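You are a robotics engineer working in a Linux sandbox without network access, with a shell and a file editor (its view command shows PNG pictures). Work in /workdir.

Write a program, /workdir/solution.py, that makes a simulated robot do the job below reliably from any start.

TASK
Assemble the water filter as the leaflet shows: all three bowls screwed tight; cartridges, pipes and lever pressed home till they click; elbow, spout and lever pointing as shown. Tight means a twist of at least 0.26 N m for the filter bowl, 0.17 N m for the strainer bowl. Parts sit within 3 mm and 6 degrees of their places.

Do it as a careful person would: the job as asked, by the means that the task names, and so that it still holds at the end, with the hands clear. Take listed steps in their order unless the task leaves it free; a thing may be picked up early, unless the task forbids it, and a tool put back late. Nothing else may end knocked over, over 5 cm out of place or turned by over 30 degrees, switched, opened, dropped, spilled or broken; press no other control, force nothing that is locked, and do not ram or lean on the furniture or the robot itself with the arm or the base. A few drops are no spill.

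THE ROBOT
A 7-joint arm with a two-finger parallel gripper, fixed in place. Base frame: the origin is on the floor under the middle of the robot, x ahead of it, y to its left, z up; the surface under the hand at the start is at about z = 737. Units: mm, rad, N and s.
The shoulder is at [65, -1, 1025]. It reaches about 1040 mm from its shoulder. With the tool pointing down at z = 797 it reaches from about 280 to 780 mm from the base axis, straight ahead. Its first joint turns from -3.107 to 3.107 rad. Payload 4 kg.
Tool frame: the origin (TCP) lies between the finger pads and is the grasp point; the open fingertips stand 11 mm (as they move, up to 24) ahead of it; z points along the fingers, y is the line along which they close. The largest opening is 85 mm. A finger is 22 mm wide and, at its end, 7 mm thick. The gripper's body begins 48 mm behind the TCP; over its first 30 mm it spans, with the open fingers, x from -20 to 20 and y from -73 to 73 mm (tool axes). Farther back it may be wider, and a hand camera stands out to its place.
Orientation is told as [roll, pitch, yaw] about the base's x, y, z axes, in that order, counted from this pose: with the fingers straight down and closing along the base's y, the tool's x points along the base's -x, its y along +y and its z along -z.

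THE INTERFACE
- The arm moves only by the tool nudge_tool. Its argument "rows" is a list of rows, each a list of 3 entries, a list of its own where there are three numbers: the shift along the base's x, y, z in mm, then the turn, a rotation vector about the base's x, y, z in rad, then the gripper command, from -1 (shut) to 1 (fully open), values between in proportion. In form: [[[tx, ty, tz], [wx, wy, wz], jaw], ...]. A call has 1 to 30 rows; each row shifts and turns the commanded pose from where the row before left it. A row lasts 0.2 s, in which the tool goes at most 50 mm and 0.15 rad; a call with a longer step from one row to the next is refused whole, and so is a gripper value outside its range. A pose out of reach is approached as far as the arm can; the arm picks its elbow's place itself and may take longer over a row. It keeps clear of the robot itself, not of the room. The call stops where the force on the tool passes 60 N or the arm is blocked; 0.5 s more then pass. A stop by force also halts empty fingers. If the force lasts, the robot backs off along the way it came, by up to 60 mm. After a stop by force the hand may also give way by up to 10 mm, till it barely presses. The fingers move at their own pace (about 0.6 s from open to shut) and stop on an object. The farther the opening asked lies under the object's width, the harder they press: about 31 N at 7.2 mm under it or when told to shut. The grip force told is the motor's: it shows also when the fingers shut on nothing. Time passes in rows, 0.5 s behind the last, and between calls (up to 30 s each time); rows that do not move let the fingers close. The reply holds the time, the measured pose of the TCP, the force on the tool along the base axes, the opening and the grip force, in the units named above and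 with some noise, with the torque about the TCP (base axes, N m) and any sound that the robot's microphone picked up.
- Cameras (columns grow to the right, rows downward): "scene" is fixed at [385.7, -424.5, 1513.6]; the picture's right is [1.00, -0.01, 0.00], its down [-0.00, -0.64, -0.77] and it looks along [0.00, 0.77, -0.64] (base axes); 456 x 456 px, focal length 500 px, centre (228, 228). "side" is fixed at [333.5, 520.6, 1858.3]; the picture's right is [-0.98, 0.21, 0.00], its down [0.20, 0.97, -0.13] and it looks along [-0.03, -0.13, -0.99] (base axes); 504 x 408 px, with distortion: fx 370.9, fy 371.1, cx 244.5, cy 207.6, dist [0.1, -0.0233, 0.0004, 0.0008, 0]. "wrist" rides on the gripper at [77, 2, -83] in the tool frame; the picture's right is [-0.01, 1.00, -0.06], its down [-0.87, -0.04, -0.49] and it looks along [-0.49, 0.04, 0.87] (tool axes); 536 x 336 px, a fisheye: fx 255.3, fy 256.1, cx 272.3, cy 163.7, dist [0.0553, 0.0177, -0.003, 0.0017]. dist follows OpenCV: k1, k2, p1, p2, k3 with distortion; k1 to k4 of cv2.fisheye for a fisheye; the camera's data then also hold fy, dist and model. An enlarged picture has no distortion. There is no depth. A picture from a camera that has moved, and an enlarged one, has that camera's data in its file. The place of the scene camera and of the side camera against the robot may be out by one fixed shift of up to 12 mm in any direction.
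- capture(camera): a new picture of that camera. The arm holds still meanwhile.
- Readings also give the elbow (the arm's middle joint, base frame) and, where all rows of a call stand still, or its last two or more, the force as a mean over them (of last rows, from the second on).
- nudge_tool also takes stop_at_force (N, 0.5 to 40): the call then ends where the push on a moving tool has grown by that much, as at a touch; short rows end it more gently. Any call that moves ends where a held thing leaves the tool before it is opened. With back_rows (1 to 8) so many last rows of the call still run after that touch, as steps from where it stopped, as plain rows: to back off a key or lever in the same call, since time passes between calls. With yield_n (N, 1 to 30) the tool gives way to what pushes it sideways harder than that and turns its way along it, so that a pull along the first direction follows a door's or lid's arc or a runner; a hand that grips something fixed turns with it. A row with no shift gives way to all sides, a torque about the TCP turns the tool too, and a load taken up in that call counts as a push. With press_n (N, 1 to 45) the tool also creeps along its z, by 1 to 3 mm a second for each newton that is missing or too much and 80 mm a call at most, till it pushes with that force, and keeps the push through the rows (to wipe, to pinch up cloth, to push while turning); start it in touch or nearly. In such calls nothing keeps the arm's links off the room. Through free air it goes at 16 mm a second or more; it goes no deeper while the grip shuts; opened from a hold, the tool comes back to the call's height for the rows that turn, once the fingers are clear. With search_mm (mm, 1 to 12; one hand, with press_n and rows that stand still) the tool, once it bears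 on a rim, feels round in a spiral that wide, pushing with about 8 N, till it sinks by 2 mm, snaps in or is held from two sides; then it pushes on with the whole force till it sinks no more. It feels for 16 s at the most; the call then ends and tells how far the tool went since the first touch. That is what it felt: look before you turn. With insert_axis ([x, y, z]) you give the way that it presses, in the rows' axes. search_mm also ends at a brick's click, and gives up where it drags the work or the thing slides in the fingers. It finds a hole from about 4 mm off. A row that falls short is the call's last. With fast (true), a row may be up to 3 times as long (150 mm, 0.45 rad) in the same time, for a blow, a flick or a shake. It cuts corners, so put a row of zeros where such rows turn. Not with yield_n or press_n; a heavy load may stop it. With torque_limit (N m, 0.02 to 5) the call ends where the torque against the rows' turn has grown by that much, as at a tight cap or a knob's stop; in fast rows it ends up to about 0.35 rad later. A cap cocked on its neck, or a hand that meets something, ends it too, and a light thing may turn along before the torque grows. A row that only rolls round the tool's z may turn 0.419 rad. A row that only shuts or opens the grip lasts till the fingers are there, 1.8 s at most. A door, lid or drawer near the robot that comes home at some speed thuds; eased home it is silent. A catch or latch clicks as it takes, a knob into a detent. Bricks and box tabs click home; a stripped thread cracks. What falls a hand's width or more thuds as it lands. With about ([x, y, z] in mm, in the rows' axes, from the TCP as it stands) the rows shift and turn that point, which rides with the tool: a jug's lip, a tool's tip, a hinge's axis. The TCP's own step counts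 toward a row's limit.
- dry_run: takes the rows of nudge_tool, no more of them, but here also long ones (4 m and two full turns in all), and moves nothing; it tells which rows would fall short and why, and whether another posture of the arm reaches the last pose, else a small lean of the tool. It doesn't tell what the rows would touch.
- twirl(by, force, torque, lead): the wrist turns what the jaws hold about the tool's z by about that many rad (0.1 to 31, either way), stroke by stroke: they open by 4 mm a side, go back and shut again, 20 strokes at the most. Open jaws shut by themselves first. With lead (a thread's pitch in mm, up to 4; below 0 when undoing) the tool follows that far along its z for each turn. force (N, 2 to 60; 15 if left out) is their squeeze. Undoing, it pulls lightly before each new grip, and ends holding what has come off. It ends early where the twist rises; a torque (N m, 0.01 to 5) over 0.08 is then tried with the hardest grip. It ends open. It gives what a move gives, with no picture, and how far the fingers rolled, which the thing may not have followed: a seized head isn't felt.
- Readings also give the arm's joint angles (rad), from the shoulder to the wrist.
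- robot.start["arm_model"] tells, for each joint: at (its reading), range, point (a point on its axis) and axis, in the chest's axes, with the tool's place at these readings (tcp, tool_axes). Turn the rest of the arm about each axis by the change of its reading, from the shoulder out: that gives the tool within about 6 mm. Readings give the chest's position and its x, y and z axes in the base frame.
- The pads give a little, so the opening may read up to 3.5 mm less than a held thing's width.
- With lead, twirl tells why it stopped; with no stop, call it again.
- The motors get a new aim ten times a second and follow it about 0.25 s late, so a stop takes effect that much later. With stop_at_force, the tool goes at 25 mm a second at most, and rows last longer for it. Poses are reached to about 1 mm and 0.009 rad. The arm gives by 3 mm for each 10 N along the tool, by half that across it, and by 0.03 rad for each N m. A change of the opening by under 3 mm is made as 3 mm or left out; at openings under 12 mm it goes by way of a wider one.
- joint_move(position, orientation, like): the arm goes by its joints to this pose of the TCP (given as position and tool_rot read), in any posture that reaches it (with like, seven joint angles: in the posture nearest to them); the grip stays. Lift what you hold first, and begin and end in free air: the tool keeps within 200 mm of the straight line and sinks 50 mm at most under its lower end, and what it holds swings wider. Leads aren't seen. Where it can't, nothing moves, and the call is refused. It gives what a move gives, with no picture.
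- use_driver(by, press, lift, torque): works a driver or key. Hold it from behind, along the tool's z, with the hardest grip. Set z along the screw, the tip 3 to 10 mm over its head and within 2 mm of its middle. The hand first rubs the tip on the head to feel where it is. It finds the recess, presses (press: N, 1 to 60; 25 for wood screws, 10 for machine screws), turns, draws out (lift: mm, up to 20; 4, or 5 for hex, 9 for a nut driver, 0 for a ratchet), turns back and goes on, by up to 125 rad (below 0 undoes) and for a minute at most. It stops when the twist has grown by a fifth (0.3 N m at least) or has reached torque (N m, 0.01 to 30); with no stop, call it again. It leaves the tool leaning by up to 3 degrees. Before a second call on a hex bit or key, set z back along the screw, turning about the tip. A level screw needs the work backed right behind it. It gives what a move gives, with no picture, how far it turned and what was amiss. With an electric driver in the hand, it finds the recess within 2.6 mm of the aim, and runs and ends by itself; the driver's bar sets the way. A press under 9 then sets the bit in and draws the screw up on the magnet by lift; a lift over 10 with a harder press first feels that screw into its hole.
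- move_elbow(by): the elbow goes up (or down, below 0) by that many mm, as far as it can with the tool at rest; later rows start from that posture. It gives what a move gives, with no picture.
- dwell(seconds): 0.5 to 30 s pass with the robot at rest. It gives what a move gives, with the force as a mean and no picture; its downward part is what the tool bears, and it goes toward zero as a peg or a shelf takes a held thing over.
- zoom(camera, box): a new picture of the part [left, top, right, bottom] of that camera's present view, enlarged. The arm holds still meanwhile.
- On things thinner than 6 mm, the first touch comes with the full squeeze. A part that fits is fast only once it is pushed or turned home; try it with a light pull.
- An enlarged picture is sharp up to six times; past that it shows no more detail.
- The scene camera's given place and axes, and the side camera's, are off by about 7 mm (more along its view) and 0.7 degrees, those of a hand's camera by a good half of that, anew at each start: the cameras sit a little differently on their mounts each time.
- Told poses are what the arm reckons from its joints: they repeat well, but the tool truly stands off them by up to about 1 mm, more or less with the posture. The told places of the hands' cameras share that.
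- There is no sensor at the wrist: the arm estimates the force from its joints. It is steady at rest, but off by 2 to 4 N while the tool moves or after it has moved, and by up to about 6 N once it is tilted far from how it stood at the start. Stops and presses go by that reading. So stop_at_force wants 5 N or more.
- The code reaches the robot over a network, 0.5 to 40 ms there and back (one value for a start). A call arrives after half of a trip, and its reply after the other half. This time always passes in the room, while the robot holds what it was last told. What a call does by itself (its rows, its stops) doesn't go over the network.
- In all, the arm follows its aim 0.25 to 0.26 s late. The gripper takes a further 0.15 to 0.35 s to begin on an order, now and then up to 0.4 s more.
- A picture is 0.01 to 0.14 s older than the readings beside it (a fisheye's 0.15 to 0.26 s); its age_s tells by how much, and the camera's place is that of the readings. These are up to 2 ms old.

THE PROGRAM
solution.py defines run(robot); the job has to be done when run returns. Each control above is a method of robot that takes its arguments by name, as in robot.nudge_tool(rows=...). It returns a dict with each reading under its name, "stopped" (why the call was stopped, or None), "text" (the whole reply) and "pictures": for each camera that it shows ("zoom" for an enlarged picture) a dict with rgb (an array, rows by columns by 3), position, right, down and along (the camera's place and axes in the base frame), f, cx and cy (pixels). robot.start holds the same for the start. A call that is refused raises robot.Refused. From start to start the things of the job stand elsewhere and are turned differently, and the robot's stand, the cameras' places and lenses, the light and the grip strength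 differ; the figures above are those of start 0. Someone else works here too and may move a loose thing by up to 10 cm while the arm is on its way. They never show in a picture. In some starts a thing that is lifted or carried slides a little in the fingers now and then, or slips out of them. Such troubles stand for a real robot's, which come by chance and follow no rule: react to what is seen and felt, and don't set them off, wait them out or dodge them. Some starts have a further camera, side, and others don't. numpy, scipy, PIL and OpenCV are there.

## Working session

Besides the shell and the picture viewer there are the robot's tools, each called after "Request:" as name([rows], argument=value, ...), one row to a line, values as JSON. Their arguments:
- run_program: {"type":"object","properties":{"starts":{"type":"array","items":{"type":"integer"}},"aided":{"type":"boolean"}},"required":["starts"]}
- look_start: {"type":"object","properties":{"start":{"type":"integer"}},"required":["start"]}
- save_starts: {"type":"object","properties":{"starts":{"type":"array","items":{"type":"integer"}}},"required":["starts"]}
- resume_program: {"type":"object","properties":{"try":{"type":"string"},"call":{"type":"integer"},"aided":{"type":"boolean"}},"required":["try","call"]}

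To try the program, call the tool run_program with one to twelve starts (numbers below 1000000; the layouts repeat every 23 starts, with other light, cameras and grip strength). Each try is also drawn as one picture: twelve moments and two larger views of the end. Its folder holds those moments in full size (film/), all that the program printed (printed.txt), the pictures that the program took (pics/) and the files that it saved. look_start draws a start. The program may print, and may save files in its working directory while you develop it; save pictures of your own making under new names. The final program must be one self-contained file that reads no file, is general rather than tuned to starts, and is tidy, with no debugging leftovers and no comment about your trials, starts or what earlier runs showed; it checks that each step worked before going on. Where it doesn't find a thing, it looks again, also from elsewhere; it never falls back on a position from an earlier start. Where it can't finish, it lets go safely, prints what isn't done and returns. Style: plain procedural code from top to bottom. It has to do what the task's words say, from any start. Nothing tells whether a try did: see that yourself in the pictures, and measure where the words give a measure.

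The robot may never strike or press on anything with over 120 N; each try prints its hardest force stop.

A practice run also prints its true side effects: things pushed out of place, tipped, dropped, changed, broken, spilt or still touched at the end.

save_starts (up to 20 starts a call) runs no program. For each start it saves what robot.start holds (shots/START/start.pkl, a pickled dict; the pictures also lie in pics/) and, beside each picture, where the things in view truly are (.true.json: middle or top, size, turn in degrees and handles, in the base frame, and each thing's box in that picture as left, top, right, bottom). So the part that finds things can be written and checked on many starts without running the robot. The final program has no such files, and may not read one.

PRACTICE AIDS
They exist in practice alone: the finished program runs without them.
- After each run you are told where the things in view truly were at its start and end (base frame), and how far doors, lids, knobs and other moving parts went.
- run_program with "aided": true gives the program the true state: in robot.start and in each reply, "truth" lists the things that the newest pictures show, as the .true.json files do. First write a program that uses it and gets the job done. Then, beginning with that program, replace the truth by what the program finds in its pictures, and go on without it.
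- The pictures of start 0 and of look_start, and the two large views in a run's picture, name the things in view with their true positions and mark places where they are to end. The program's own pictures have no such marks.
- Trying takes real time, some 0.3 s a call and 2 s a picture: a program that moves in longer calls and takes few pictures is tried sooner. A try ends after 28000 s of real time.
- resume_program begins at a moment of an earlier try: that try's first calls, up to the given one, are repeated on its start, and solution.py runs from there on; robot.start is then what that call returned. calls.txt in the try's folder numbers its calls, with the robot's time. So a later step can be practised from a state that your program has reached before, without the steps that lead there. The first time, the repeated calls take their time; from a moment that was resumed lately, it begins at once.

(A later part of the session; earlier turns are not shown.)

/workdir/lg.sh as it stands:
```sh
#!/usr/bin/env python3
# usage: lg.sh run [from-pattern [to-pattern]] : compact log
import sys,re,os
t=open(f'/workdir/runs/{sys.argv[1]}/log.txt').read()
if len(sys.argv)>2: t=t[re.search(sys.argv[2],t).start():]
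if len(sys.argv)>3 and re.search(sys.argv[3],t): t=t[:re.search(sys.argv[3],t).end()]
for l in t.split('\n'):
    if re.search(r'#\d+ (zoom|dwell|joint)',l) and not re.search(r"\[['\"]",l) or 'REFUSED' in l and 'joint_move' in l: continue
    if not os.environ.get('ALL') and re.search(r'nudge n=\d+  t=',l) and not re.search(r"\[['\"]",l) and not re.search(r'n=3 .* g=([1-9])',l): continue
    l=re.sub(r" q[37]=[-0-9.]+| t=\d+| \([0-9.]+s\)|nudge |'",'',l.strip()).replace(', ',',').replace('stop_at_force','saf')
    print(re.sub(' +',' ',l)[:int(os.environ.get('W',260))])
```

```bash
cd /workdir && cat src/90_steps.py
```

```text
# ---------------------------------------------------------------- the leaflet's steps

def step(kind, place, how, mouth, rest_at, home=DECK, over=None, yaws=(), top=None, pitch=None, twist=None):
    """A part's seat. Its foot meets the seat at the height `mouth`, may be let go at `rest_at` and ends at `home`;
    before that it has to pass `over` what stands there. `top` is where the part may be pushed from above."""
    return Record(kind=kind, place=place[:2], how=how, mouth=mouth, rest_at=rest_at, home=home, over=over or mouth,
                  yaws=yaws, top=top, pitch=pitch, twist=twist)


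STEPS = [
    step("seal ring", NECKS[0], "lay", 48.8, 39),
    step("seal ring", NECKS[1], "lay", 48.8, 39),
    step("white cartridge", NECKS[0], "click", 48.8, 44, top=(0, 0, 95)),
    step("black cartridge", NECKS[1], "click", 48.8, 44, top=(0, 0, 95)),
    step("filter bowl", NECKS[0], "screw", 48.8, 43.5, 37.8, over=128, pitch=3.0, twist=0.26),
    step("filter bowl", NECKS[1], "screw", 48.8, 43.5, 37.8, over=128, pitch=3.0, twist=0.26),
    step("strainer gauze", STRAINER_NECK, "stand", 44.7, 33.5),
    step("strainer bowl", STRAINER_NECK, "screw", 44.7, 38.5, 32.7, over=77, pitch=2.5, twist=0.17),
    step("link pipe", COLLETS[1:3].mean(0), "click", 53, 37, yaws=(0, np.pi), top=(0, 0, 62)),
    step("inlet elbow", COLLETS[0], "click", 53, 37, yaws=(np.pi,), top=(0, 0, 56)),
    step("tap lever", VALVE, "click", 50.5, 43, 39, yaws=(-np.pi / 2,), top=(0, 0, 21)),
    step("curved spout", COLLETS[3], "click", 53, 37, yaws=(0,), top=(30, 0, 156)),
]
DOWN = [0, 0, -1]


def seat_pose(job, seat, height, yaw=0.0):
    return job.manifold @ pose(np.array([*seat.place, height]) * job.scale, turn(Z * yaw))


def bumps(job, part, poses):
    """For each pose of a part on the manifold: infinite where it would touch another part, else zero."""
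    return np.where(gaps_of(job, part.kind.balls, np.array(poses), ("manifold", part.name)) < 2, np.inf, 0.0)


def seat_goals(job, part, seat):
    """The poses in which a part may be put on its seat, and what each costs: one that points can be turned later."""
    if len(seat.yaws) != 1:
        return [seat_pose(job, seat, seat.rest_at, yaw) for yaw in seat.yaws or np.arange(24) * np.pi / 12], 0.0
    off = np.arange(-11, 13) * np.pi / 12
    goals = [seat_pose(job, seat, seat.rest_at, yaw) for yaw in seat.yaws[0] + off]
    return goals, np.where(off == 0, 0.0, 0.6 + 0.15 * np.abs(off) + bumps(job, part, goals))


def foot_height(job, where):
    return (where[2, 3] - job.level) / job.scale


def yaw_of(job, where):
    return bearing((inverse(job.manifold) @ where)[:3, 0])


def yaw_missing(job, seat, where):
    """The turn that would make a part point as the leaflet shows."""
    return min((wrap(yaw - yaw_of(job, where)) for yaw in seat.yaws), key=abs, default=0.0)


def press(job, depth):
    """Pushes down on what should go that deep, harder and harder up to 50 N, till it clicks.

    The arm gives upward and outward under the push, so its aim goes on well past the part's home and leans inward.
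    It ends early where the pads slide down the part, which might turn it.
    """
    set_jaws(job, 0.0)
    start, inward, unloaded = job.aim, -unit(job.tool[:3, 3] * [1, 1, 0]), job.force[2]
    ends = max(depth, 0) + np.array([15, 25, 35, 45])
    for first, last in zip([0, *ends], ends):
        way = [shifted(start, inward * 0.22 * max(far - depth + 2, 0) - Z * far)
               for far in np.arange(first, last, 1.25)]
        if not follow(job, way, braced=True, stop_at_force=float(np.clip(50 + unloaded - job.force[2], 5, 40))):
            break
        if job.clicked or start[2, 3] - job.tool[2, 3] > depth + 3.5:
            break
    glide(job, shifted(job.tool, 0.5 * Z))


def line_up(job, seat):
    """Holds the part over its seat, with both freshly measured. Gives the yaw to lower it at, or None."""
    for attempt in range(2):
        goal = hover(job, *seat_goals(job, job.held, seat), (seat.over - seat.rest_at) * job.scale + 24)
        if goal is None:
            return None
        yaw, middle = yaw_of(job, goal), on_manifold(job, [seat.place[0] * 0.7, 0, 45])
        if track_manifold(job, [snap(job, goal[:3, 3], 120)] + second_view(job, middle, 130)):
            return yaw
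        if attempt == 0 and not refind_manifold(job):
            return None
    return yaw


def ease_over(job, seat, yaw):
    """Works a ring, which the grip makes oval, over the neck's rim: first the side by one finger, then the other."""
    way = [shifted(seat_pose(job, seat, seat.mouth + height, yaw), job.tool[:3, 1] * aside) @ inverse(job.within)
           for aside, height in ((1.5, 1), (1.5, -2), (-1.5, -2), (-1.5, -4.5), (0, -4.5))]
    follow(job, np.repeat(way, 3, 0))


def put_on_seat(job, seat):
    """Sets the held part on its seat. False if it won't go.

    Where it bears on the rim, the hand feels for the way in; the later attempts also begin a little to each side.
    Feeling may snap a part home, so it is the last resort for one that has yet to be turned.
    """
    entered = seat.mouth - 0.4 * (seat.mouth - seat.rest_at)
    for attempt in range(5):
        yaw = line_up(job, seat)
        if yaw is None:
            return False
        aside = heading(2.1 * attempt) * (1.1 if attempt > 1 else 0.0)
        high, near, close, goal = (shifted(seat_pose(job, seat, height, yaw), aside)
                                   for height in (seat.over + 8, seat.mouth + 10, seat.mouth + 3, seat.rest_at))
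        free = lead_to(job, high, stop_at_force=9)
        if free and seat.over > seat.mouth:
            free = lead_to(job, near, stop_at_force=9) and see_in_hand(job)
        if free and lead_to(job, close, stop_at_force=9):
            if seat.how == "lay":
                ease_over(job, seat, yaw)
            smooth = lead_to(job, goal, 1.0, stop_at_force=7)
            feel_from = 0 if seat.how == "screw" else 1 if abs(yaw_missing(job, seat, goal)) < 0.08 else 3
            if foot_height(job, held_pose(job)) > entered and seat.how != "lay" and attempt >= feel_from:
                stand_still(job, 2, press_n=8, insert_axis=DOWN, search_mm=3)
            if foot_height(job, held_pose(job)) < entered and seat.yaws and not smooth:
                glide(job, shifted(job.tool, Z * min(goal[2, 3] - held_pose(job)[2, 3], 0)), 1.0, stop_at_force=14)
                see_in_hand(job)
            if foot_height(job, held_pose(job)) < entered and np.linalg.norm((held_pose(job) - goal)[:2, 3]) < 6:
                return True
        glide(job, shifted(job.tool, Z * (seat.over + 15 - foot_height(job, held_pose(job))) * job.scale), 10)
    return False


def pick_up(job, part, goals, extra):
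    """Finds a loose part and lifts it, in a grip that suits one of some poses. Gives the move begun, or None.

    A place where grips keep failing counts for worse each time.
    """
    if not locate(job, part):
        part.tries, part.last = part.tries + 1, None
        return None
    moves = plan_moves(job, part, goals, extra)
    if not moves and goals and part.tries:
        make_room(job, part)
    moves = [move for move in moves[:8] if move.cost < moves[0].cost + 2]
    move = moves[2 * (part.tries + part.misses) % len(moves)] if moves else None
    if move is None or not grasp(job, part, move.start, move.grip):
        for grip in grips_of(job, part) if move else []:
            grip.cost += 0.7 * part.tries * np.allclose(grip.point, move.grip.point)
        part.tries += 1
        part.blanks.append(part.last)
        return None
    low = job.tool
    lifted = glide(job, shifted(job.aim, way_out(low) * 60), 10, stop_at_force=12)
    if (not lifted or "ring" in part.name) and not see_in_hand(job):
        give_up_for_lost(job)
    elif not lifted:
        glide(job, low, stop_at_force=9)
        let_go(job)
    part.tries, part.blanks = (0, []) if job.held else (part.tries + 1, part.blanks)
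    return move if job.held else None


def make_room(job, part):
    """Lays aside the loose part that is nearest to one that can't be gripped, or else pushes that one into the open."""
    others = [other for other in job.parts.values() if other.pose is not None and other is not part
              and not (other.seated or other.racked or other.name == "pipe rack")]
    for other in sorted(others, key=lambda other: np.linalg.norm(other.last - part.last)):
        move = np.linalg.norm(other.last - part.last) < 170 and pick_up(job, other, [], 0.0)
        if move:
            lay_down(job, move.goal)
            return
    shove = not part.racked and plan_shove(job, part)
    if shove:
        start, touch, end = shove.poses
        set_jaws(job, 0.0)
        if travel(job, shifted(start, 60 * way_out(start))):
            if all(glide(job, tool, 10, stop_at_force=9) for tool in (start, touch, end)):
                glide(job, shifted(end, (start - touch)[:3, 3]), stop_at_force=9)
            set_pose(job, part, shifted(part.pose, (end - touch)[:3, 3]))
            rise(job)


def bring(job, part, seat):
    """Takes a loose part to its seat, or a stage nearer to it. A push fit that can't turn is pressed home at once."""
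    part.seated = False
    move = pick_up(job, part, *seat_goals(job, part, seat))
    if move and move.final and put_on_seat(job, seat):
        steady = part.name not in HUBBED and held_true(move.grip)
        if seat.how == "click" and steady and abs(yaw_missing(job, seat, held_pose(job))) < 0.04:
            press(job, (foot_height(job, held_pose(job)) - seat.home) * job.scale)
        let_go(job)
        part.seated = True
    elif job.held:
        part.misses += move.final
        lay_down(job, None if move.final else move.goal)


def held_true(grip):
    """Whether a grip takes a part by its flanks, over its foot, so that it neither swivels nor tips under a push."""
    return abs(grip.hold[1, 1]) > 0.8 and abs(grip.point[0]) < 12


def examine(job, part, seat):
    """Measures how a part sits on its seat. False if it isn't seen there."""
    for _ in range(2):
        views = close_views(job, part) + second_view(job, part.last, part.kind.size + 40)
        if track_manifold(job, [snap(job, part.pose[:3, 3], 150)]) or not refind_manifold(job):
            break
    height = np.clip(foot_height(job, part.pose), seat.home, seat.mouth)
    where = seat_pose(job, seat, height, yaw_of(job, part.pose))
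    poses = [where @ pose(axes=turn(Z * 0.08 * k)) for k in sorted(range(-5, 6), key=abs)] if seat.yaws else [where]
    if seat.how in ("lay", "stand"):
        poses += [spun @ pose(axes=turn(Y * lean)) for spun in spins(where, 16) for lean in (0.17, 0.34)]
    shifts = (lattice((0, 1), (0, 1), (seat.home, seat.mouth + 3, 1.5)) - Z * height) * job.scale
    others = screens_for(job, part.name)
    where, share = fit_among(views, part.kind, poses, shifts, (1, 1, 3, 0.03, 0.03, 0.1), others, pose(where[:3, 3]))
    if seat.how == "lay":
        flat = fit_pose(views, part.kind, seat_pose(job, seat, seat.home), (1, 1, 0.5, 0.005, 0.005, 0.001), others)
        where, share = flat if flat[1] > max(share - 0.1, SURE) else (where, share)
    seen = share > (SURE if seat.how == "lay" else 0.5)
    if seen:
        set_pose(job, part, where)
    return seen


def sits_right(job, part, seat):
    """Whether a part is seen in its place. A ring's height shows badly, so it counts for less."""
    off = (part.pose - seat_pose(job, seat, seat.home))[:3, 3] * [1, 1, 0.5 if seat.how == "lay" else 1]
    return np.linalg.norm(off) < 2.6 and angle_between(part.pose[:3, 2], Z) < 0.08


def plan_turn(job, part, seat):
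    """A grip of a part on its seat, and the poses by which it turns toward where it should point; or None."""
    grips, plans = grips_of(job, part), []
    start, missing = yaw_of(job, part.pose), yaw_missing(job, seat, part.pose)
    for angle in (missing, missing - np.sign(missing) * 2 * np.pi):
        turns = np.linspace(0, angle, int(abs(angle) / 0.12) + 2)
        way = [part.pose] + [seat_pose(job, seat, seat.rest_at, start + yaw) for yaw in turns]
        if bumps(job, part, way[2:]).any():
            continue
        costs = np.maximum.accumulate(grip_costs(job, part, grips, way))[2:] + abs(angle) / 6
        short = np.abs(angle - turns[1:]) + (turns[1:] != angle)
        costs += 2 * np.add.outer(short, [not held_true(grip) for grip in grips])
        end, grip = np.unravel_index(costs.argmin(), costs.shape)
        plans.append(Record(cost=costs.min(), grip=grips[grip], way=np.array(way[1:end + 3])))
    return min((plan for plan in plans if np.isfinite(plan.cost)), key=lambda plan: plan.cost, default=None)


def point_right(job, part, seat, pressing):
    """Turns a part that stands loose on its seat as the leaflet shows, `pressing` it in that grip if so asked."""
    plan = plan_turn(job, part, seat)
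    if plan is None or not grasp(job, part, part.pose, plan.grip):
        return
    follow(job, plan.way @ inverse(job.within), torque_limit=0.6)
    for _ in range(3):
        if job.reply["stopped"] or not see_in_hand(job):
            break
        missing = yaw_missing(job, seat, held_pose(job))
        if not 0.025 < abs(missing) < 0.2:
            if pressing and abs(missing) < 0.2 and held_true(plan.grip):
                press(job, (foot_height(job, held_pose(job)) - seat.home) * job.scale)
            break
        glide(job, turned_about(job.aim, plan.way[-1, :3, 3], Z * missing), torque_limit=0.6)
    let_go(job)
    part.seated = True


def push_from_above(job, part, seat):
    """Pushes a part home with the shut fingertips."""
    top = carry(part.pose, np.multiply(seat.top, job.scale))
    tools = np.array(spins(pose(top + Z * (fingertip(0) + 3), FINGERS_DOWN), 24))
    costs = pose_costs(job, part, tools, 0.0) + 20 * np.abs(tools[:, :3, 0] @ part.pose[:3, 2])
    tool = tools[costs.argmin()]
    set_jaws(job, 0.0)
    if np.isfinite(costs.min()) and travel(job, shifted(tool, 30 * Z)):
        if glide(job, tool, 10, stop_at_force=9):
            press(job, (foot_height(job, part.pose) - seat.home) * job.scale + 3)
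        rise(job)


def clear_sweep(job, part, place, width):
    """With the fingers down round a part: the pose where the longest clear roll begins, and how long that is."""
    tools = np.array(spins(pose(place, FINGERS_DOWN), 120))
    clear = np.isfinite(pose_costs(job, part, tools, width, -3.5)) & (np.abs(joints_for(job.arm, tools)[0][:, 6]) < 2.7)
    runs = [np.argmin(np.roll(clear, -k)) for k in range(len(tools))]
    return tools[np.argmax(runs)], (max(runs) - 1) * 2 * np.pi / len(tools)


def screw_tight(job, part, seat):
    """Screws a bowl down stroke by stroke: briskly while it runs free, then slowly till it resists.

    In the slow part the hand also bears down, so that the manifold doesn't turn along. As the reading wavers, the bowl
    has to stand well over the twist asked three or four times in a row. Where the pads or the manifold slip at less,
    the twist is told by how far the reading falls as the fingers open.
    """
    width, lead = 2 * part.kind.radius - 1, seat.pitch / (2 * np.pi)
    top = seat_pose(job, seat, foot_height(job, part.pose))[:3, 3] + Z * part.kind.height
    start, sweep = clear_sweep(job, part, top + Z * (fingertip(width) - 20), width)
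    free = (foot_height(job, part.pose) - seat.home - 1.5) * job.scale / lead
    set_jaws(job, width + 10)
    if sweep < 0.5 or not travel(job, shifted(start, 45 * Z)):
        return False

    def roll(first, last, pace, limit, bear=0.0):
        """Rolls down the thread or back; gives how far into the stroke the hand then is."""
        angles = np.linspace(first, last, int(abs(last - first) / pace) + 2)[1:]
        for some in np.array_split(angles, len(angles) // 28 + 1):
            way = [start @ pose(Z * (max(a, first) * lead + bear), turn(Z * a)) for a in some]
            if not follow(job, way, braced=True, torque_limit=limit):
                break
        return some.mean() + wrap(bearing((inverse(start) @ job.tool)[:3, 0]) - some.mean())

    tight, balks, ready = False, 0, glide(job, start, 12, stop_at_force=9)
    while ready and not tight:
        set_jaws(job, width - 3)
        angle = roll(0.0, min(free, sweep), 0.145, seat.twist + 0.3) if free > 0.1 else 0.0
        if angle < sweep - 0.1:
            set_jaws(job, 0.0)
            angle = roll(angle, sweep - 0.05, 0.04, seat.twist + 0.1, 5)
        balked, proof = angle < 0.25, 0
        while "torque" in str(job.reply["stopped"]) and not tight:
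            last = min(angle + (0.1 if proof or balked else 0.2), sweep + 0.03)
            before, angle = angle, roll(angle, last, 0.008, seat.twist + 0.25, 6)
            proof += 1.5 if angle - before < 0.05 else 1
            tight = proof >= 4 and "torque" in str(job.reply["stopped"])
        twist = job.reply["moment"][2]
        set_jaws(job, width + 10)
        twist -= job.reply["moment"][2]
        balks = balks + 1 if balked or twist > seat.twist + 0.05 else 0
        tight = tight or balks == 3 or twist > seat.twist + 0.22
        free -= max(angle, 0.5)
        if not tight:
            ready = free > -20 and roll(angle, 0.0, 0.145, 1.0) < 0.1
            start = start @ pose(Z * angle * lead)
    rise(job)
    return tight


def check_seat(job, part, seat):
    """Looks whether a part that was left on its seat, or lost over it, is there."""
    if part.pose is None:
        set_pose(job, part, seat_pose(job, seat, seat.rest_at, *seat.yaws[:1]))
    part.seated = True
    if not (examine(job, part, seat) or examine(job, part, seat)):
        part.seated, part.strayed = False, True
        set_pose(job, part, None)


def near_seat(job, part, seat):
    place = seat_pose(job, seat, 0)[:2, 3]
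    return part.seated or part.last is not None and np.linalg.norm(part.last[:2] - place) < 45


def do_step(job, seat):
    """Carries out one step of the leaflet, with fresh tries till it is seen to have worked. False if it never is.

    A push fit is pointed and then pushed from above; failing that it is pressed in the grip, and at last set anew.
    """
    parts = [part for part in job.parts.values() if seat.kind in part.name and not part.seated]
    job.clicked, tight, goes = False, seat.how != "screw", 0
    for _ in range(18):
        part = min(parts, key=lambda part: (not near_seat(job, part, seat), part.tries, not part.strayed))
        if part.last is None and part.tries > 2:
            break
        goes = (goes + 1) % 7 if part.seated and seat.how == "click" else 0
        if part.seated and seat.how == "screw":
            tight = screw_tight(job, part, seat) or tight
        elif not goes:
            bring(job, part, seat)
        elif seat.yaws and (goes == 4 or abs(yaw_missing(job, seat, part.pose)) > 0.05):
            point_right(job, part, seat, goes == 4)
        else:
            push_from_above(job, part, seat)
        if near_seat(job, part, seat):
            check_seat(job, part, seat)
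        if part.seated and (job.clicked if seat.how == "click" else tight and sits_right(job, part, seat)):
            return True
    return False


def stand_clear(job):
    """Puts down what is held and takes the open hand up and away from the work."""
    if job.held:
        lay_down(job)
    glide(job, shifted(job.aim, Z * max(job.level + 260 - job.tool[2, 3], 1)), stop_at_force=12)
    set_jaws(job, FULL_OPENING)


def run(robot):
    job, left = begin(robot), list(STEPS)
    try:
        views = learn_room(job)
        if not views:
            job = begin(robot)
            views = learn_room(job)
        if views:
            take_stock(job, views)
            while left and do_step(job, left[0]):
                left.pop(0)
    except robot.Refused as refusal:
        print("The robot refused a call:", refusal)
    stand_clear(job)
    faults = [seat.kind + " (clicked home askew)" for seat in STEPS[:len(STEPS) - len(left)]
              if seat.yaws and abs(yaw_missing(job, seat, job.parts[seat.kind].pose)) > 0.1]
    faults += [seat.kind for seat in left]
    print("Not done: " + ", ".join(faults) if faults else "The water filter is assembled.")
```

```bash
cd /workdir && W=170 ./lg.sh 035_start85 'checkpoint 11' 'STEP 11' 2>/dev/null | grep -v fit_any_way | head -120
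```

```text
checkpoint 11 870 real 5109
fit fit_near v[876,879] q=0.87 d=[ 0.5 -0.3 0.3] rot=[0.0,0.0,0.0]
> plan_moves curved spout [(0.1,tilt 15 w 12,True)] @879
fit reach_for v[884] q=0.80 d=[ 0. -0. -0.] rot=[0.0,0.0,0.0]
#885 n=6 {saf: 9} p=[716.7,183.0,885.3] F=[-0.5,0.0,1.1] M=[-0.16,-0.06,0.21] w=34.6 g=0.0 
#886 n=3 p=[716.7,183.0,885.5] F=[-0.39,0.01,1.14] M=[-0.14,-0.07,0.21] w=11.9 g=64.6 
#887 n=6 {saf: 12} p=[716.2,182.2,945.6] F=[-0.2,0.0,-2.4] M=[-0.15,-0.01,0.0] w=11.9 g=64.3 
fit see_in_hand v[897,898] q=0.66 d=[ 0.2 -0.1 -0. ] rot=[0.0,-0.0,-0.0]
fit see_in_hand v[897,898] q=0.85 d=[ 9. -4.4 -12.1] rot=[0.0,0.0,-0.0]
fit see_in_hand v[901,902] q=0.87 d=[0.2 0.2 0.2] rot=[0.0,-0.0,-0.0]
fit see_in_hand v[901,902] q=0.87 d=[0.2 0.1 0.3] rot=[0.0,-0.0,-0.0]
fit place_manifold v[903,904] q=0.73 d=[-0.1 0.2 0. ] rot=[0.0,0.0,0.0]
#905 n=2 {saf: 9} p=[319.5,296.4,956.2] F=[-0.7,-0.9,0.4] M=[-0.03,-0.36,-0.15] w=11.9 g=64.6 
#906 n=1 {saf: 9} p=[321.0,296.2,950.7] F=[-1.2,-1.9,-0.6] M=[0.06,-0.37,-0.18] w=11.9 g=64.9 
#907 n=20 {saf: 7} p=[321.2,296.0,935.8] F=[-0.5,-1.2,1.3] M=[-0.02,-0.21,-0.24] w=11.9 g=64.2 ["stopped in row 19: the force on the tool changed by as much as was asked;
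#908 n=5 {saf: 14} p=[321.4,296.1,935.8] F=[-1.3,-2.2,9.6] M=[-0.11,-0.05,-0.24] w=11.9 g=64.5 
fit see_in_hand v[910,911] q=0.81 d=[ 0. 0.3 -0. ] rot=[0.0,-0.0,-0.0]
fit see_in_hand v[910,911] q=0.81 d=[-0.5 0.5 -0.1] rot=[0.01,0.01,-0.0]
> put_on_seat True foot [-1.1 0.2 41. ] @911
#912 n=3 p=[321.5,296.1,935.8] F=[-1.4,-2.14,9.83] M=[-0.11,-0.06,-0.23] w=11.9 g=64.5 
#913 n=19 {saf: 40.0} p=[321.4,296.3,935.7] F=[-1.7,-0.3,1.8] M=[-0.19,-0.39,-0.16] w=11.9 g=64.9 ["stopped in row 19: the force on the tool changed by as much as was ask
> press False @914
#915 n=3 p=[322.7,297.4,935.8] F=[-1.74,-0.42,0.11] M=[-0.11,-0.42,-0.16] w=34.6 g=0.1 [heard: thud]
#916 n=5 p=[321.9,297.3,996.0] F=[-0.8,-1.2,-1.4] M=[0.03,-0.16,-0.16] w=34.6 g=0.0 [heard: thud]
fit place_manifold v[924] q=0.70 d=[-0.1 0. -0. ] rot=[-0.0,-0.0,-0.0]
fit examine v[919,922,923] q=0.27 d=[-2.1 -4.8 -7.6] rot=[0.0,-0.01,0.3]
> examine curved spout False off [-1.8 -3.1] foot 41.1 tilt 0.4 yaw -0.3 @924
fit place_manifold v[932] q=0.70 d=[-0.3 0.3 -0. ] rot=[-0.0,-0.0,0.0]
fit examine v[927,930,931] q=0.27 d=[-2.2 -3.9 -3.6] rot=[0.0,-0.01,0.21]
> examine curved spout False off [-1.8 -3.1] foot 41.1 tilt 0.4 yaw -0.3 @932
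fit fit_near v[941,944] q=0.33 d=[3. 1.7 0.4] rot=[0.02,0.0,0.17]
fit fit_near v[941,944] q=0.60 d=[ 9.9 -4.4 -0.1] rot=[0.0,0.01,0.03]
> inspect curved spout False @944
fit fit_near v[947,950] q=0.44 d=[ 9.4 6.6 -0.5] rot=[-0.01,-0.02,-0.19]
fit fit_near v[947,950] q=0.57 d=[ 3.7 -2.5 -0. ] rot=[-0.0,0.0,-0.02]
> inspect curved spout False @950
fit fit_near v[969,972] q=0.39 d=[ 9.3 -3.2 0.6] rot=[0.01,-0.01,-0.0]
fit fit_near v[969,972] q=0.71 d=[ 3.6 -2.3 -0. ] rot=[0.0,-0.0,0.0]
> plan_moves curved spout [(1.0,tilt 45 w 12,True)] @972
fit reach_for v[977] q=0.37 d=[ 0. -0.1 -0. ] rot=[0.0,-0.0,-0.0]
#978 n=6 {saf: 9} p=[368.2,187.1,862.7] F=[-2.3,-2.1,1.9] M=[0.09,-0.45,-0.25] w=34.6 g=0.0 
> grasp curved spout False @981
fit recheck curved spout v[984] q=0.26 d=[0.1 0.6 0. ] rot=[-0.0,0.0,0.01]
fit fit_near v[987,990] q=0.37 d=[-9.2 8.7 -0.4] rot=[-0.01,0.02,-0.18]
fit fit_near v[987,990] q=0.71 d=[-3.2 0.5 -0.2] rot=[-0.01,0.01,-0.0]
> plan_moves curved spout [(1.3,tilt 30 w 12,True)] @990
fit reach_for v[995] q=0.30 d=[-0. -0.1 -0. ] rot=[-0.0,-0.0,0.0]
> reach_for curved spout None @995
> grasp curved spout False @995
fit recheck curved spout v[998] q=0.17 d=[-0.3 -0.5 -0. ] rot=[0.0,0.0,0.01]
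fit fit_near v[1001,1004] q=0.28 d=[-6.2 8.7 0.2] rot=[0.0,0.0,-0.21]
fit fit_near v[1001,1004] q=0.54 d=[ 0.2 0.2 -0.1] rot=[0.01,0.0,0.01]
> inspect curved spout False @1004
fit fit_near v[1010,1013] q=0.23 d=[-0.1 -0.3 0.3] rot=[-0.01,-0.0,-0.0]
fit fit_near v[1010,1013] q=0.58 d=[-8.7 4.7 0.1] rot=[-0.02,0.0,0.02]
> inspect curved spout False @1013
fit fit_near v[1016,1019] q=0.30 d=[-6. 2.3 0.2] rot=[-0.0,0.0,0.19]
fit fit_near v[1016,1019] q=0.56 d=[-0.2 0.3 -0.2] rot=[0.0,0.01,0.0]
> inspect curved spout False @1019
fit fit_near v[1043,1047] q=0.15 d=[ 0.2 -0.3 0.1] rot=[-0.01,0.01,0.01]
fit fit_near v[1043,1047] q=0.41 d=[-0.1 0.1 0.1] rot=[-0.02,-0.02,0.01]
> inspect curved spout False @1047
fit fit_near v[1050,1054] q=0.15 d=[2.5 3.3 0.5] rot=[-0.01,0.01,0.21]
fit fit_near v[1050,1054] q=0.48 d=[-0.1 0. -0. ] rot=[-0.0,-0.0,-0.0]
> inspect curved spout False @1054
fit fit_near v[1057,1060] q=0.20 d=[-0.8 6. 0.1] rot=[-0.0,-0.0,-0.18]
fit fit_near v[1057,1060] q=0.49 d=[ 0.6 0.7 -0.1] rot=[-0.01,0.0,-0.0]
> inspect curved spout False @1060
fit fit_near v[1063,1066] q=0.34 d=[ 8.8 1.2 -0.3] rot=[-0.01,0.01,0.23]
fit fit_near v[1063,1066] q=0.67 d=[ 0.4 -0.7 0.1] rot=[-0.0,-0.0,0.01]
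> plan_moves curved spout [(0.9,tilt 30 w 12,True)] @1066
fit reach_for v[1071] q=0.34 d=[0. 0. 0.] rot=[0.0,-0.0,0.01]
> reach_for curved spout None @1071
> grasp curved spout False @1071
fit recheck curved spout v[1074] q=0.19 d=[-0. 0.8 0. ] rot=[-0.0,0.0,0.0]
fit fit_near v[1077,1080] q=0.29 d=[-0.7 -0.9 -0.1] rot=[-0.01,0.0,0.01]
fit fit_near v[1077,1080] q=0.57 d=[-8.5 3.7 0.2] rot=[-0.01,-0.0,0.01]
> inspect curved spout False @1080
fit fit_near v[1086,1089] q=0.28 d=[9.8 2.9 0.3] rot=[0.01,-0.01,0.21]
fit fit_near v[1086,1089] q=0.48 d=[-0.7 0.8 -0.2] rot=[-0.01,-0.0,-0.0]
> inspect curved spout False @1089
fit fit_near v[1092,1095] q=0.27 d=[8.2 5.5 0.2] rot=[-0.01,-0.01,0.1]
fit fit_near v[1092,1095] q=0.52 d=[-4.6 3. 0.5] rot=[0.01,0.01,0.07]
> inspect curved spout False @1095
fit fit_near v[1113,1121] q=0.16 d=[6.2 6.6 0.3] rot=[-0.0,0.0,-0.11]
fit fit_near v[1113,1121] q=0.53 d=[5.2 8.8 0. ] rot=[0.03,-0.02,-0.11]
> inspect curved spout False @1121
fit fit_near v[1125,1130] q=0.15 d=[-0.5 0.1 -0.1] rot=[-0.01,0.0,0.01]
fit fit_near v[1125,1130] q=0.56 d=[ 6.9 -8.1 0. ] rot=[-0.0,-0.0,-0.0]
> inspect curved spout False @1130
fit fit_near v[1133,1136] q=0.43 d=[8.9 8.6 0.7] rot=[-0.01,-0.02,0.19]
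fit fit_near v[1133,1136] q=0.48 d=[0.1 0.3 0.1] rot=[-0.0,-0.0,-0.0]
> inspect curved spout False @1136
fit fit_near v[1139,1142] q=0.33 d=[-9. 6.2 -0.5] rot=[0.0,0.0,-0.24]
fit fit_near v[1139,1142] q=0.64 d=[-0. -0.2 -0. ] rot=[-0.01,0.0,-0.0]
> plan_moves curved spout [(0.9,tilt 30 w 12,True)] @1142
fit reach_for v[1146] q=0.44 d=[0.1 0.2 0. ] rot=[0.0,-0.0,0.01]
#1147 n=6 {saf: 9} p=[423.0,134.7,908.0] F=[-0.5,-1.5,0.4] M=[0.19,-0.02,0.03] w=34.3 g=0.0 
> grasp curved spout False @1150
fit recheck curved spout v[1153] q=0.29 d=[-0.2 -0.2 -0. ] rot=[-0.0,0.0,0.0]
fit fit_near v[1156,1159] q=0.29 d=[ 8.5 5.5 -0. ] rot=[-0.01,-0.0,0.2]
fit fit_near v[1156,1159] q=0.65 d=[ 2.6 -0.6 -0.1] rot=[-0.01,0.0,-0.01]
> plan_moves curved spout [(1.5,tilt 0 w 12,True)] @1159
fit reach_for v[1164] q=0.38 d=[0.1 0.3 0. ] rot=[-0.0,0.0,-0.01]
#1165 n=6 {saf: 9} p=[369.7,180.0,836.7] F=[-2.8,0.0,0.4] M=[0.08,0.4,0.18] w=34.6 g=0.0 
> grasp curved spout False @1168
fit recheck curved spout v[1171] q=0.14 d=[-0.5 0.9 0. ] rot=[0.0,-0.0,-0.01]
fit fit_near v[1174,1177] q=0.39 d=[-0.5 -5.8 0.5] rot=[-0.01,-0.0,0.11]
fit fit_near v[1174,1177] q=0.79 d=[ 0.7 -0.2 -0.3] rot=[-0.01,-0.01,-0.01]
> plan_moves curved spout [(4.4,tilt 45 w 12,True)] @1177
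fit reach_for v[1181] q=0.36 d=[0. 0. 0.] rot=[-0.0,0.0,-0.0]
> reach_for curved spout None @1181
> grasp curved spout False @1181
fit recheck curved spout v[1184] q=0.21 d=[ 0. -0.3 0. ] rot=[0.0,0.0,0.01]
fit fit_near v[1187,1190] q=0.35 d=[-8.7 2.1 0. ] rot=[0.0,-0.0,-0.13]
fit fit_near v[1187,1190] q=0.49 d=[ 2.8 -2.9 -0.2] rot=[0.02,0.02,0.01]
> inspect curved spout False @1190
fit fit_near v[1196,1199] q=0.42 d=[-9.3 -4.2 1.3] rot=[-0.01,0.0,-0.12]
fit fit_near v[1196,1199] q=0.68 d=[-3.4 1.7 -0.2] rot=[-0.0,0.01,-0.0]
> inspect curved spout False @1199
```

```bash
cd /workdir && cat src/85_hand.py
```

```text
# ---------------------------------------------------------------- taking and leaving parts

SQUEEZE = {"seal ring": 2.2, "strainer gauze": 5.0}  # mm under the width
FIRM = 9.0  # the same for rigid parts
HUBBED = ("inlet elbow", "tap lever")  # held by a round hub, which may turn between the pads


def stand_still(job, count, **options):
    reply = job.robot.nudge_tool(rows=[[[0, 0, 0], [0, 0, 0], job.jaw]] * count, **options)
    note(job, reply, None if options else job.aim, braced=True)


def set_jaws(job, opening):
    job.jaw = float(np.clip(2 * opening / FULL_OPENING - 1, -1, 1))
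    stand_still(job, 3)


def drawn_back(job, tool):
    """Where the open hand best goes to get clear of a part: steeply up, or else back along its fingers."""
    balls = np.vstack([finger_balls(job.opening), hand_balls(job, job.opening)])
    ways = [np.array([shifted(tool, unit(way_out(tool) - back * tool[:3, 2]) * far) for far in range(10, 61, 10)])
            for back in (0, 1, 6)]
    return max(ways, key=lambda way: min(gaps_of(job, balls, way, ("table",)).min(), 2))[-1]


def rise(job):
    return glide(job, drawn_back(job, job.aim), 14)


def hold(job, part, where):
    """Notes that a part is in the hand, at this pose."""
    job.held, job.within = part, inverse(job.tool) @ where
    job.load = np.column_stack([carry(job.within, part.kind.balls[:, :3]), part.kind.balls[:, 3]])
    part.racked = part.seated = False
    set_pose(job, part, None)


def held_pose(job):
    return job.tool @ job.within


def roomy_opening(job, part, where, tool, width):
    """The widest opening, within reason, at which the fingers clear what is round a part."""
    tools = np.array([shifted(tool, way_out(tool) * height) for height in (0, 20, 40)])
    for spare in (22, 16, 12):
        opening = min(width + spare, FULL_OPENING)
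        balls = np.vstack([finger_balls(opening), hand_balls(job, opening)])
        gap = gaps_of(job, balls, tools, (part.name, "table")).min()
        if gap > 5 and clears_part(job, part.kind, inverse(where) @ tool, opening):
            return opening
    return width + 8


def reach_for(job, part, where, grip):
    """Brings the open fingers round a part, with a last look on the way. Gives the part's pose, or None."""
    tool = where @ grip.hold
    set_jaws(job, roomy_opening(job, part, where, tool, grip.width))
    if not travel(job, drawn_back(job, tool)):
        return None
    rest(job)
    view = snap(job, part.last, part.kind.size + 15)
    seen, share = fit_pose([view], part.kind, where, (0.7, 0.7, 0.01, 0.001, 0.001, 0.02), screens_for(job, part.name))
    if share < 0.36:
        return None
    if not glide(job, seen @ grip.hold, 12, stop_at_force=9):
        rise(job)
        return None
    return seen


def touch_round(job, width):
    """Shuts the fingers across a ring so lightly that it still fits over its neck, which may take a few goes."""
    asked = width - 1.6
    set_jaws(job, asked)
    for _ in range(3):
        miss = width - 1.35 - job.opening
        if not 0.4 < abs(miss) < 3:
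            break
        set_jaws(job, width + 12)
        asked += 0.6 * miss
        set_jaws(job, asked)


def grasp(job, part, where, grip):
    """Grips a part. False if it isn't there, or isn't held."""
    begun = grip.askew or grip
    where = reach_for(job, part, where, begun)
    if where is None:
        return False
    if "ring" in part.name and grip.width > 30:
        touch_round(job, grip.width)
    else:
        set_jaws(job, grip.width - SQUEEZE.get(part.name.rstrip(" 12"), FIRM))
    if not -5 < job.opening - grip.width < 6:
        set_jaws(job, max(job.opening, begun.width) + 8)
        rise(job)
        return False
    hold(job, part, where @ begun.hold @ inverse(grip.hold))
    job.grip, job.gripped = grip, job.opening
    return True


def see_in_hand(job):
    """Measures how the held part sits between the fingers. False if it is no longer there."""
    rest(job)
    kind, where = job.held.kind, held_pose(job)
    if job.opening < job.gripped - 4 and job.opening < (job.jaw + 1) * FULL_OPENING / 2 + 1.5:
        return False
    middle = carry(where, kind.balls[:, :3].mean(0))
    views = [snap(job, middle, kind.size + 25)] + second_view(job, middle, kind.size + 25)
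    squash = (job.grip.width - job.opening) / 56 if "ring" in job.held.name and job.opening > 30 else 0.0
    oval = np.diag([1 + 0.92 * squash, 1 - squash, 1, 1])
    pads, others = job.tool @ pose(14 * Z), screens_for(job, job.held.name)
    shifts = lattice((-15, 16, 2.5), (0, 1), (-15, 16, 2.5)) @ pads[:3, :3].T
    skew, yaws = (0.03, np.arange(-5, 6) * 0.08) if job.held.name in HUBBED else (0.008, [])
    stayed = fit_pose(views, kind, where @ oval, (0.8, 0.5, 0.8, skew, 0.6 / kind.size, skew), others, pads)
    for most in (8, 30):
        swivels = [pads[:3, 1] * 0.06 * k for k in sorted(range(-most, most + 1), key=abs)]
        poses = [turned_about(where, pads[:3, 3], swivel) @ oval for swivel in swivels]
        poses += [where @ pose(axes=turn(Z * yaw)) for yaw in yaws]
        slid = fit_among(views, kind, poses, shifts, (1.5, 0.5, 1.5, skew, 0.05, skew), others, pads)
        if max(slid[1], stayed[1]) > 0.5:
            break
    where, share = slid if slid[1] > stayed[1] + (0.04 if slid[1] > SURE else 0.15) else stayed
    if share > 0.5:
        hold(job, job.held, where @ inverse(oval))
    return share > 0.6 or "ring" not in job.held.name


def let_go(job):
    """Opens the fingers and lifts them off the part."""
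    part, where = job.held, held_pose(job)
    set_jaws(job, roomy_opening(job, part, where, job.tool, job.opening + 1))
    job.held, job.load = None, np.zeros((0, 4))
    set_pose(job, part, where)
    rise(job)


def give_up_for_lost(job):
    """Notes that the held part has left the fingers somewhere under the hand."""
    part = job.held
    part.strayed, part.last = True, np.array([*job.tool[:2, 3], job.level])
    job.held, job.load = None, np.zeros((0, 4))
    rest(job, 3)


def hover(job, goals, extra, height):
    """Brings the held part over the handiest of some poses, and makes sure how it sits. Gives that pose, or None."""
    part = job.held
    for _ in range(4 if len(goals) else 0):
        tools = np.array(goals) @ inverse(job.within)
        turning = [np.linalg.norm(difference(job.tool, tool)[1]) for tool in tools]
        costs = np.min([pose_costs(job, part, tools, job.opening, leeway) + leeway for leeway in (0, 2)], 0)
        costs += extra + 0.05 * np.array(turning)
        usable = (k for k in np.argsort(costs)[:6] if np.isfinite(costs[k]))
        best = next((k for k in usable if plan_way(job, shifted(tools[k], Z * height)) is not None), None)
        if best is None:
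            return None
        arrived = travel(job, shifted(tools[best], Z * height))
        if not see_in_hand(job):
            give_up_for_lost(job)
            return None
        if not arrived:
            unlike = np.array([np.linalg.norm(difference(tools[best], tool)[1]) for tool in tools])
            extra = extra + 4 * np.maximum(1 - unlike, 0)
        elif apart(part.kind, held_pose(job), shifted(goals[best], Z * height)) < 5:
            return goals[best]
    return None


def lead_to(job, where, step=12.0, **options):
    """Takes the held part straight to a pose."""
    return glide(job, where @ inverse(job.within), step, **options)


def lay_down(job, planned=None):
    """Lays the held part on the worktop: at a planned pose, else at rest at a free spot, else as it is held."""
    part, where = job.held, held_pose(job)
    spots = free_spots(job, part)
    foot = np.array([*carry(where, part.kind.middle)[:2], lowest_point(part.kind, where)])
    at_rest = [like for spot in spots for lie in rests_at(job, part, spot) for like in likenesses(part, lie)]
    as_held = [spun @ shifted(where, -foot) for spot in spots for spun in spins(pose(spot), 12)]
    for poses in ([] if planned is None else [planned], at_rest, as_held):
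        goal = hover(job, poses, 0.0, 25)
        if not job.held:
            return
        if goal is not None:
            if lead_to(job, shifted(goal, 5 * Z), stop_at_force=8):
                lead_to(job, shifted(goal, -0.5 * Z), 1.2, stop_at_force=7)
            break
    else:
        where = held_pose(job)
        lead_to(job, shifted(where, Z * (job.level - lowest_point(part.kind, where))), stop_at_force=7)
    part.strayed = True
    let_go(job)
```

```bash
cd /workdir && grep -n -E "^#(907|908|912|913|914|915|916) " runs/035_start85/printed.txt | cut -c1-600; cat dev/raw.py; ls runs/035_start85 | head; ls runs/035_start85/pics | wc -l; python dev/raw.py 035_start85 910 911 919 922 923 924 941 944
```

```text
exec(open('dev/lib.py').read())
ims=[label(cv2.resize(v.rgb,(400,400)),v.n) for v in V(sys.argv[1],*map(int,sys.argv[2:]))]
ims+=[ims[0]*0]*(-len(ims)%min(4,len(ims)))
Image.fromarray(np.vstack([np.hstack(ims[k:k+4]) for k in range(0,len(ims),4)])).save('tmp/a.png')
c_0.pkl
c_1.pkl
c_10.pkl
c_11.pkl
c_2.pkl
c_3.pkl
c_4.pkl
c_5.pkl
c_6.pkl
c_7.pkl
1230
```

```bash
cd /workdir && cat src/75_stock.py
```

```text
# ---------------------------------------------------------------- keeping track of the parts

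PIPES = {"link pipe": pose((-50, -30, 4)), "curved spout": pose((-40.5, 35, 4), turn(Y * 0.025))}  # in the rack
ARCHES = {"link pipe": np.array([0, 0, 35]), "curved spout": np.array([32, 0, 117])}  # what shows of them standing
FLAT = (3, 3, 0.05, 0.001, 0.001, 0.05)  # the freedom of a thing that only slides on the table
NEAR_BY = lattice((-9, 10, 3), (-9, 10, 3), (0, 1))  # the shifts at which a thing is sought round its last place
SEEN = 0.45  # the least share of its outline by which a thing counts as seen
SURE = 0.62  # the share at which there is no need to look elsewhere


def solids_at(kind, where):
    return [Record(round=solid.round, half=solid.half, into=solid.into @ inverse(where)) for solid in kind.solids]


def set_pose(job, part, where):
    """Notes where a part is; None while it is held or lost. A ring is the same either way up."""
    if where is not None and "ring" in part.name and where[2, 2] < 0:
        where = turned_about(where, carry(where, part.kind.middle), np.pi * where[:3, 0])
    part.pose = where
    job.solids[part.name] = [] if where is None else solids_at(part.kind, where)
    if where is not None:
        part.last = carry(where, part.kind.middle)


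def screens_for(job, name, parts=True):
    """All that may hide the thing of this name; if so asked, without the `parts` that are not in the hand."""
    others = [other for other in ("manifold", *job.parts) if parts and other != name]
    load = solids_at(job.held.kind, held_pose(job)) if job.held and job.held.name != name else []
    return job.screens + load + [solid for other in others for solid in job.solids.get(other, [])]


def swivelled(kind, where, angles):
    return [turned_about(where, carry(where, kind.middle), Z * angle) for angle in angles]


def set_manifold(job, where):
    """Notes where the manifold is, and with it the parts that sit on it."""
    for part in job.parts.values():
        if part.seated:
            set_pose(job, part, where @ inverse(job.manifold) @ part.pose)
    job.manifold = where
    job.solids["manifold"] = solids_at(job.kinds["manifold"], where)


def place_manifold(job, views, yaws, shifts, others, least):
    """Seeks the manifold at some turns and shifts from its last pose. True if enough of it is seen to tell."""
    kind = job.kinds["manifold"]
    where, share = fit_among(views, kind, swivelled(kind, job.manifold, yaws), shifts, FLAT, others)
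    shown = [shows(view, carry(where, outline(kind, where, view.pose[:3, 3])[0]), others) for view in views]
    found = share > least and np.concatenate(shown).sum() > 70
    if found:
        set_manifold(job, pose([*where[:2, 3], job.level], frame(Z, where[:3, 0])))
    return found


def track_manifold(job, views):
    """Follows a small shift of the manifold. False if the views don't show it."""
    return place_manifold(job, views, (0, -0.03, 0.03, -0.06, 0.06), NEAR_BY, screens_for(job, "manifold"), SEEN)


def refind_manifold(job):
    """Looks for the manifold from above, within a hand's width of where it was."""
    shifts = lattice((-105, 106, 3), (-105, 106, 3), (0, 1))
    for lean in (0.35, 0.0):
        toward = Z - lean * job.worktop[:3, 1]
        view = look_at(job, on_manifold(job, 45 * Z), 260, 400, toward)
        if view and not track_manifold(job, [view]):
            place_manifold(job, [view], np.arange(-0.8, 0.8, 0.03), shifts, screens_for(job, "manifold", False), 0.35)
        view = look_at(job, on_manifold(job, 45 * Z), 160, 250, toward)
        if view and track_manifold(job, [view]):
            return True
    return False


def align_scene_camera(job):
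    """Corrects the scene camera's pose, by the manifold as the hand's camera has measured it."""
    kind, told = job.kinds["manifold"], camera_pose(job.lenses["scene"])
    for places, radius, reach in (([0], 220, 45), ([-80, 80], 100, 3)):
        views = [snap_from_afar(job, on_manifold(job, (x, 0, 45)), radius) for x in places]
        shifts = lattice((-reach, reach + 1, 1.5), (-reach, reach + 1, 1.5), (0, 1)) @ told[:3, :3].T
        where, share = fit_among(views, kind, [job.manifold], shifts, (3, 3, 6, 0.006, 0.006, 0.006),
                                 screens_for(job, "manifold"), told)
        job.corrections["scene"] = inverse(told) @ job.manifold @ inverse(where) @ views[0].pose
    job.scene_aligned = share > SEEN


def taken(job, part, where):
    """Whether something else is known to stand where a part would be."""
    points = carry(where, part.kind.balls[:, :3])
    depths = [distance_to(solid, points) for solid in screens_for(job, part.name) + job.solids["leaflet"]]
    return not part.racked and (np.min(depths, 0) < -1).mean() > 0.3


def leads_in(job, part, views):
    """The poses at which a part may be in some views, the likeliest first. A stray one may lie on top of something."""
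    kind = part.kind
    rests = kind.rests if part.strayed else [kind.rests[k] for k in kind.usual]
    others = job.screens + job.solids["manifold"] if part.name == "pipe rack" else screens_for(job, part.name)
    found = [lead for view in views for lead in search(job, view, kind, rests, others)]
    for view in views if part.strayed else []:
        raised = search(job, view, kind, [shifted(lie, 30 * Z) for lie in rests], job.screens)
        found += [(0.9 * merit, where) for merit, where in raised
                  if gaps_of(job, kind.balls, where[None], (part.name,))[0] < 10 and not taken(job, part, where)]
    leads = []
    for merit, where in sorted(found, key=lambda lead: -lead[0]):
        if merit > 0.36 and all(np.linalg.norm(carry(where - lead, kind.middle)) > 20 for lead in leads):
            leads.append(where)
    return leads


def note_lead(job, part, where):
    """Notes where a loose part is; the rack takes its pipes along."""
    set_pose(job, part, where)
    if part.name == "pipe rack" and where is not None:
        for name, place in PIPES.items():
            if job.parts[name].racked:
                set_pose(job, job.parts[name], where @ pose(place[:3, 3] * job.scale, place[:3, :3]))


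def take_stock(job, views):
    """Finds all the parts roughly, the plainest to see first."""
    job.kinds = kit_shapes(job.scale)
    for name in ("pipe rack", *PIPES, "seal ring 1", "seal ring 2", "filter bowl 1", "filter bowl 2", "black cartridge",
                 "inlet elbow", "tap lever", "white cartridge", "strainer gauze", "strainer bowl"):
        job.parts[name] = Record(name=name, kind=job.kinds[name.rstrip(" 12")], pose=None, last=None, blanks=[],
                                 racked=name in PIPES, strayed=False, seated=False, tries=0, misses=0)
    set_manifold(job, job.manifold)
    for part in job.parts.values():
        if not part.racked:
            note_lead(job, part, next(iter(leads_in(job, part, views)), None))
    align_scene_camera(job)
    locate(job, job.parts["pipe rack"])
    del job.solids["unseen"]


def note_rail(job, part, view):
    """Notes the piece of rail on which a ring rests, by the run of the edges that show through the ring."""
    flat, _ = top_view(view, pose(part.pose[:3, 3]), (-20, -20), (20, 20), 0.5)
    back, right = np.gradient(flat, axis=(0, 1))
    inside = np.hypot(*np.mgrid[-20:20:0.5, -20:20:0.5]) < 19 * job.scale
    across = np.angle(((right + 1j * back) ** 2)[inside].sum()) / 2
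    rail = pose(part.pose[:3, 3], turn(Z * across))
    job.solids["rail of " + part.name] = [box(rail, (-10, -48, -20), (10, 48, 0)),
                                          box(rail, (-22, -48, -20), (22, 48, -8))]


def close_views(job, part):
    """Views of a part from near by: two, or three of a stray one."""
    middle, size, inward = part.last, part.kind.size, -unit(part.last * [1, 1, 0])
    sides = [Z + 0.6 * np.cross(Z, inward)] * (part.strayed and not part.seated) + [Z + 0.6 * inward, Z]
    if part.name in PIPES and part.pose[2, 2] > 0.7:
        front = part.pose[:3, 1] * np.sign(part.pose[:3, 1] @ inward)
        middle, size = carry(part.pose, ARCHES[part.name] * job.scale), 60
        sides = [Z + 0.9 * front + side * part.pose[:3, 0] for side in (-0.6, 0.6)]
    others = screens_for(job, part.name)
    views = [look_at(job, middle, size + 25, max(210, 2.6 * size), side, screens=others) for side in sides]
    return [view for view in views if view]


def fit_near(job, views, part, where):
    """As fit_pose, for a loose part whose pose is roughly known, perhaps end for end."""
    kind, guesses = part.kind, [where]
    if part.name == "pipe rack" or kind.round and abs(where[2, 2]) < 0.9:
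        guesses.append(turned_about(where, carry(where, kind.middle), np.pi * where[:3, 0 if kind.round else 2]))
    fits = [fit_among(views, kind, swivelled(kind, guess, (0, -0.1, 0.1, -0.2, 0.2)), NEAR_BY,
                      (10, 10, 1, 0.03, 0.03, 0.3), screens_for(job, part.name)) for guess in guesses]
    return max(fits, key=lambda fit: fit[1])


def inspect(job, part, sightings):
    """Measures a loose part's pose from near by. True if it is plain to see, and is not its twin on the manifold.

    If it is seen at all, it is added to the sightings, and counts for less where grips have come up blank.
    """
    views = close_views(job, part)
    if not views:
        return False
    where, share = fit_near(job, views, part, part.pose)
    if part.strayed and share < 0.8:
        odd = fit_near(job, views, part, fit_any_way(job, views, part)[0])
        if odd[1] > max(share + 0.05, 0.55) and not taken(job, part, odd[0]):
            where, share = odd
    twins = [other for other in job.parts.values() if other.seated and other.kind.size == part.kind.size]
    if share < SEEN or any(np.linalg.norm(twin.last - carry(where, part.kind.middle)) < 15 for twin in twins):
        return False
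    note_lead(job, part, where)
    if "ring" in part.name and 7 < where[2, 3] - job.level < 20:
        note_rail(job, part, views[-1])
    sightings.append((share - 0.06 * sum(np.linalg.norm(blank - part.last) < 25 for blank in part.blanks), where))
    return sightings[-1][0] > SURE


def recheck(job, view):
    """Finds anew those loose parts that a view no longer shows where they were."""
    missing = []
    for part in job.parts.values():
        if part.pose is not None and not part.seated and not part.racked:
            others, points = screens_for(job, part.name), carry(part.pose, part.kind.spots)
            if shows(view, points, others, 15).mean() > 0.7:
                if fit_pose([view], part.kind, part.pose, ON_TABLE, others)[1] < 0.38:
                    missing.append((part, part.pose))
    for part, _ in missing:
        set_pose(job, part, None)
    for part, before in missing:
        leads = [lead for lead in leads_in(job, part, [view])
                 if np.linalg.norm(carry(lead, part.kind.middle) - part.last) < 130]
        note_lead(job, part, next(iter(leads), before))


def locate(job, part):
    """Measures where a loose part is now, and looks farther and farther round if it isn't where it was."""
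    last, sightings = part.last, []
    view = None if last is None else look_at(job, last, 215, 380, screens=job.screens)
    if view:
        recheck(job, view)
    if part.pose is not None and inspect(job, part, sightings):
        return True
    if part.racked and locate(job, job.parts["pipe rack"]) and (inspect(job, part, sightings) or sightings):
        return True
    part.racked = False
    for lean in (None, 0.0, 0.45):
        if lean is None:
            views = [] if last is None else [look_at(job, last, 215, 380, screens=job.screens)]
        else:
            views, part.strayed = overview(job, lean), True
        for where in leads_in(job, part, [view for view in views if view])[:2 if lean is None else 4]:
            note_lead(job, part, where)
            if inspect(job, part, sightings):
                return True
    note_lead(job, part, max(sightings, key=lambda sighting: sighting[0], default=(0, None))[1])
    return part.pose is not None
```

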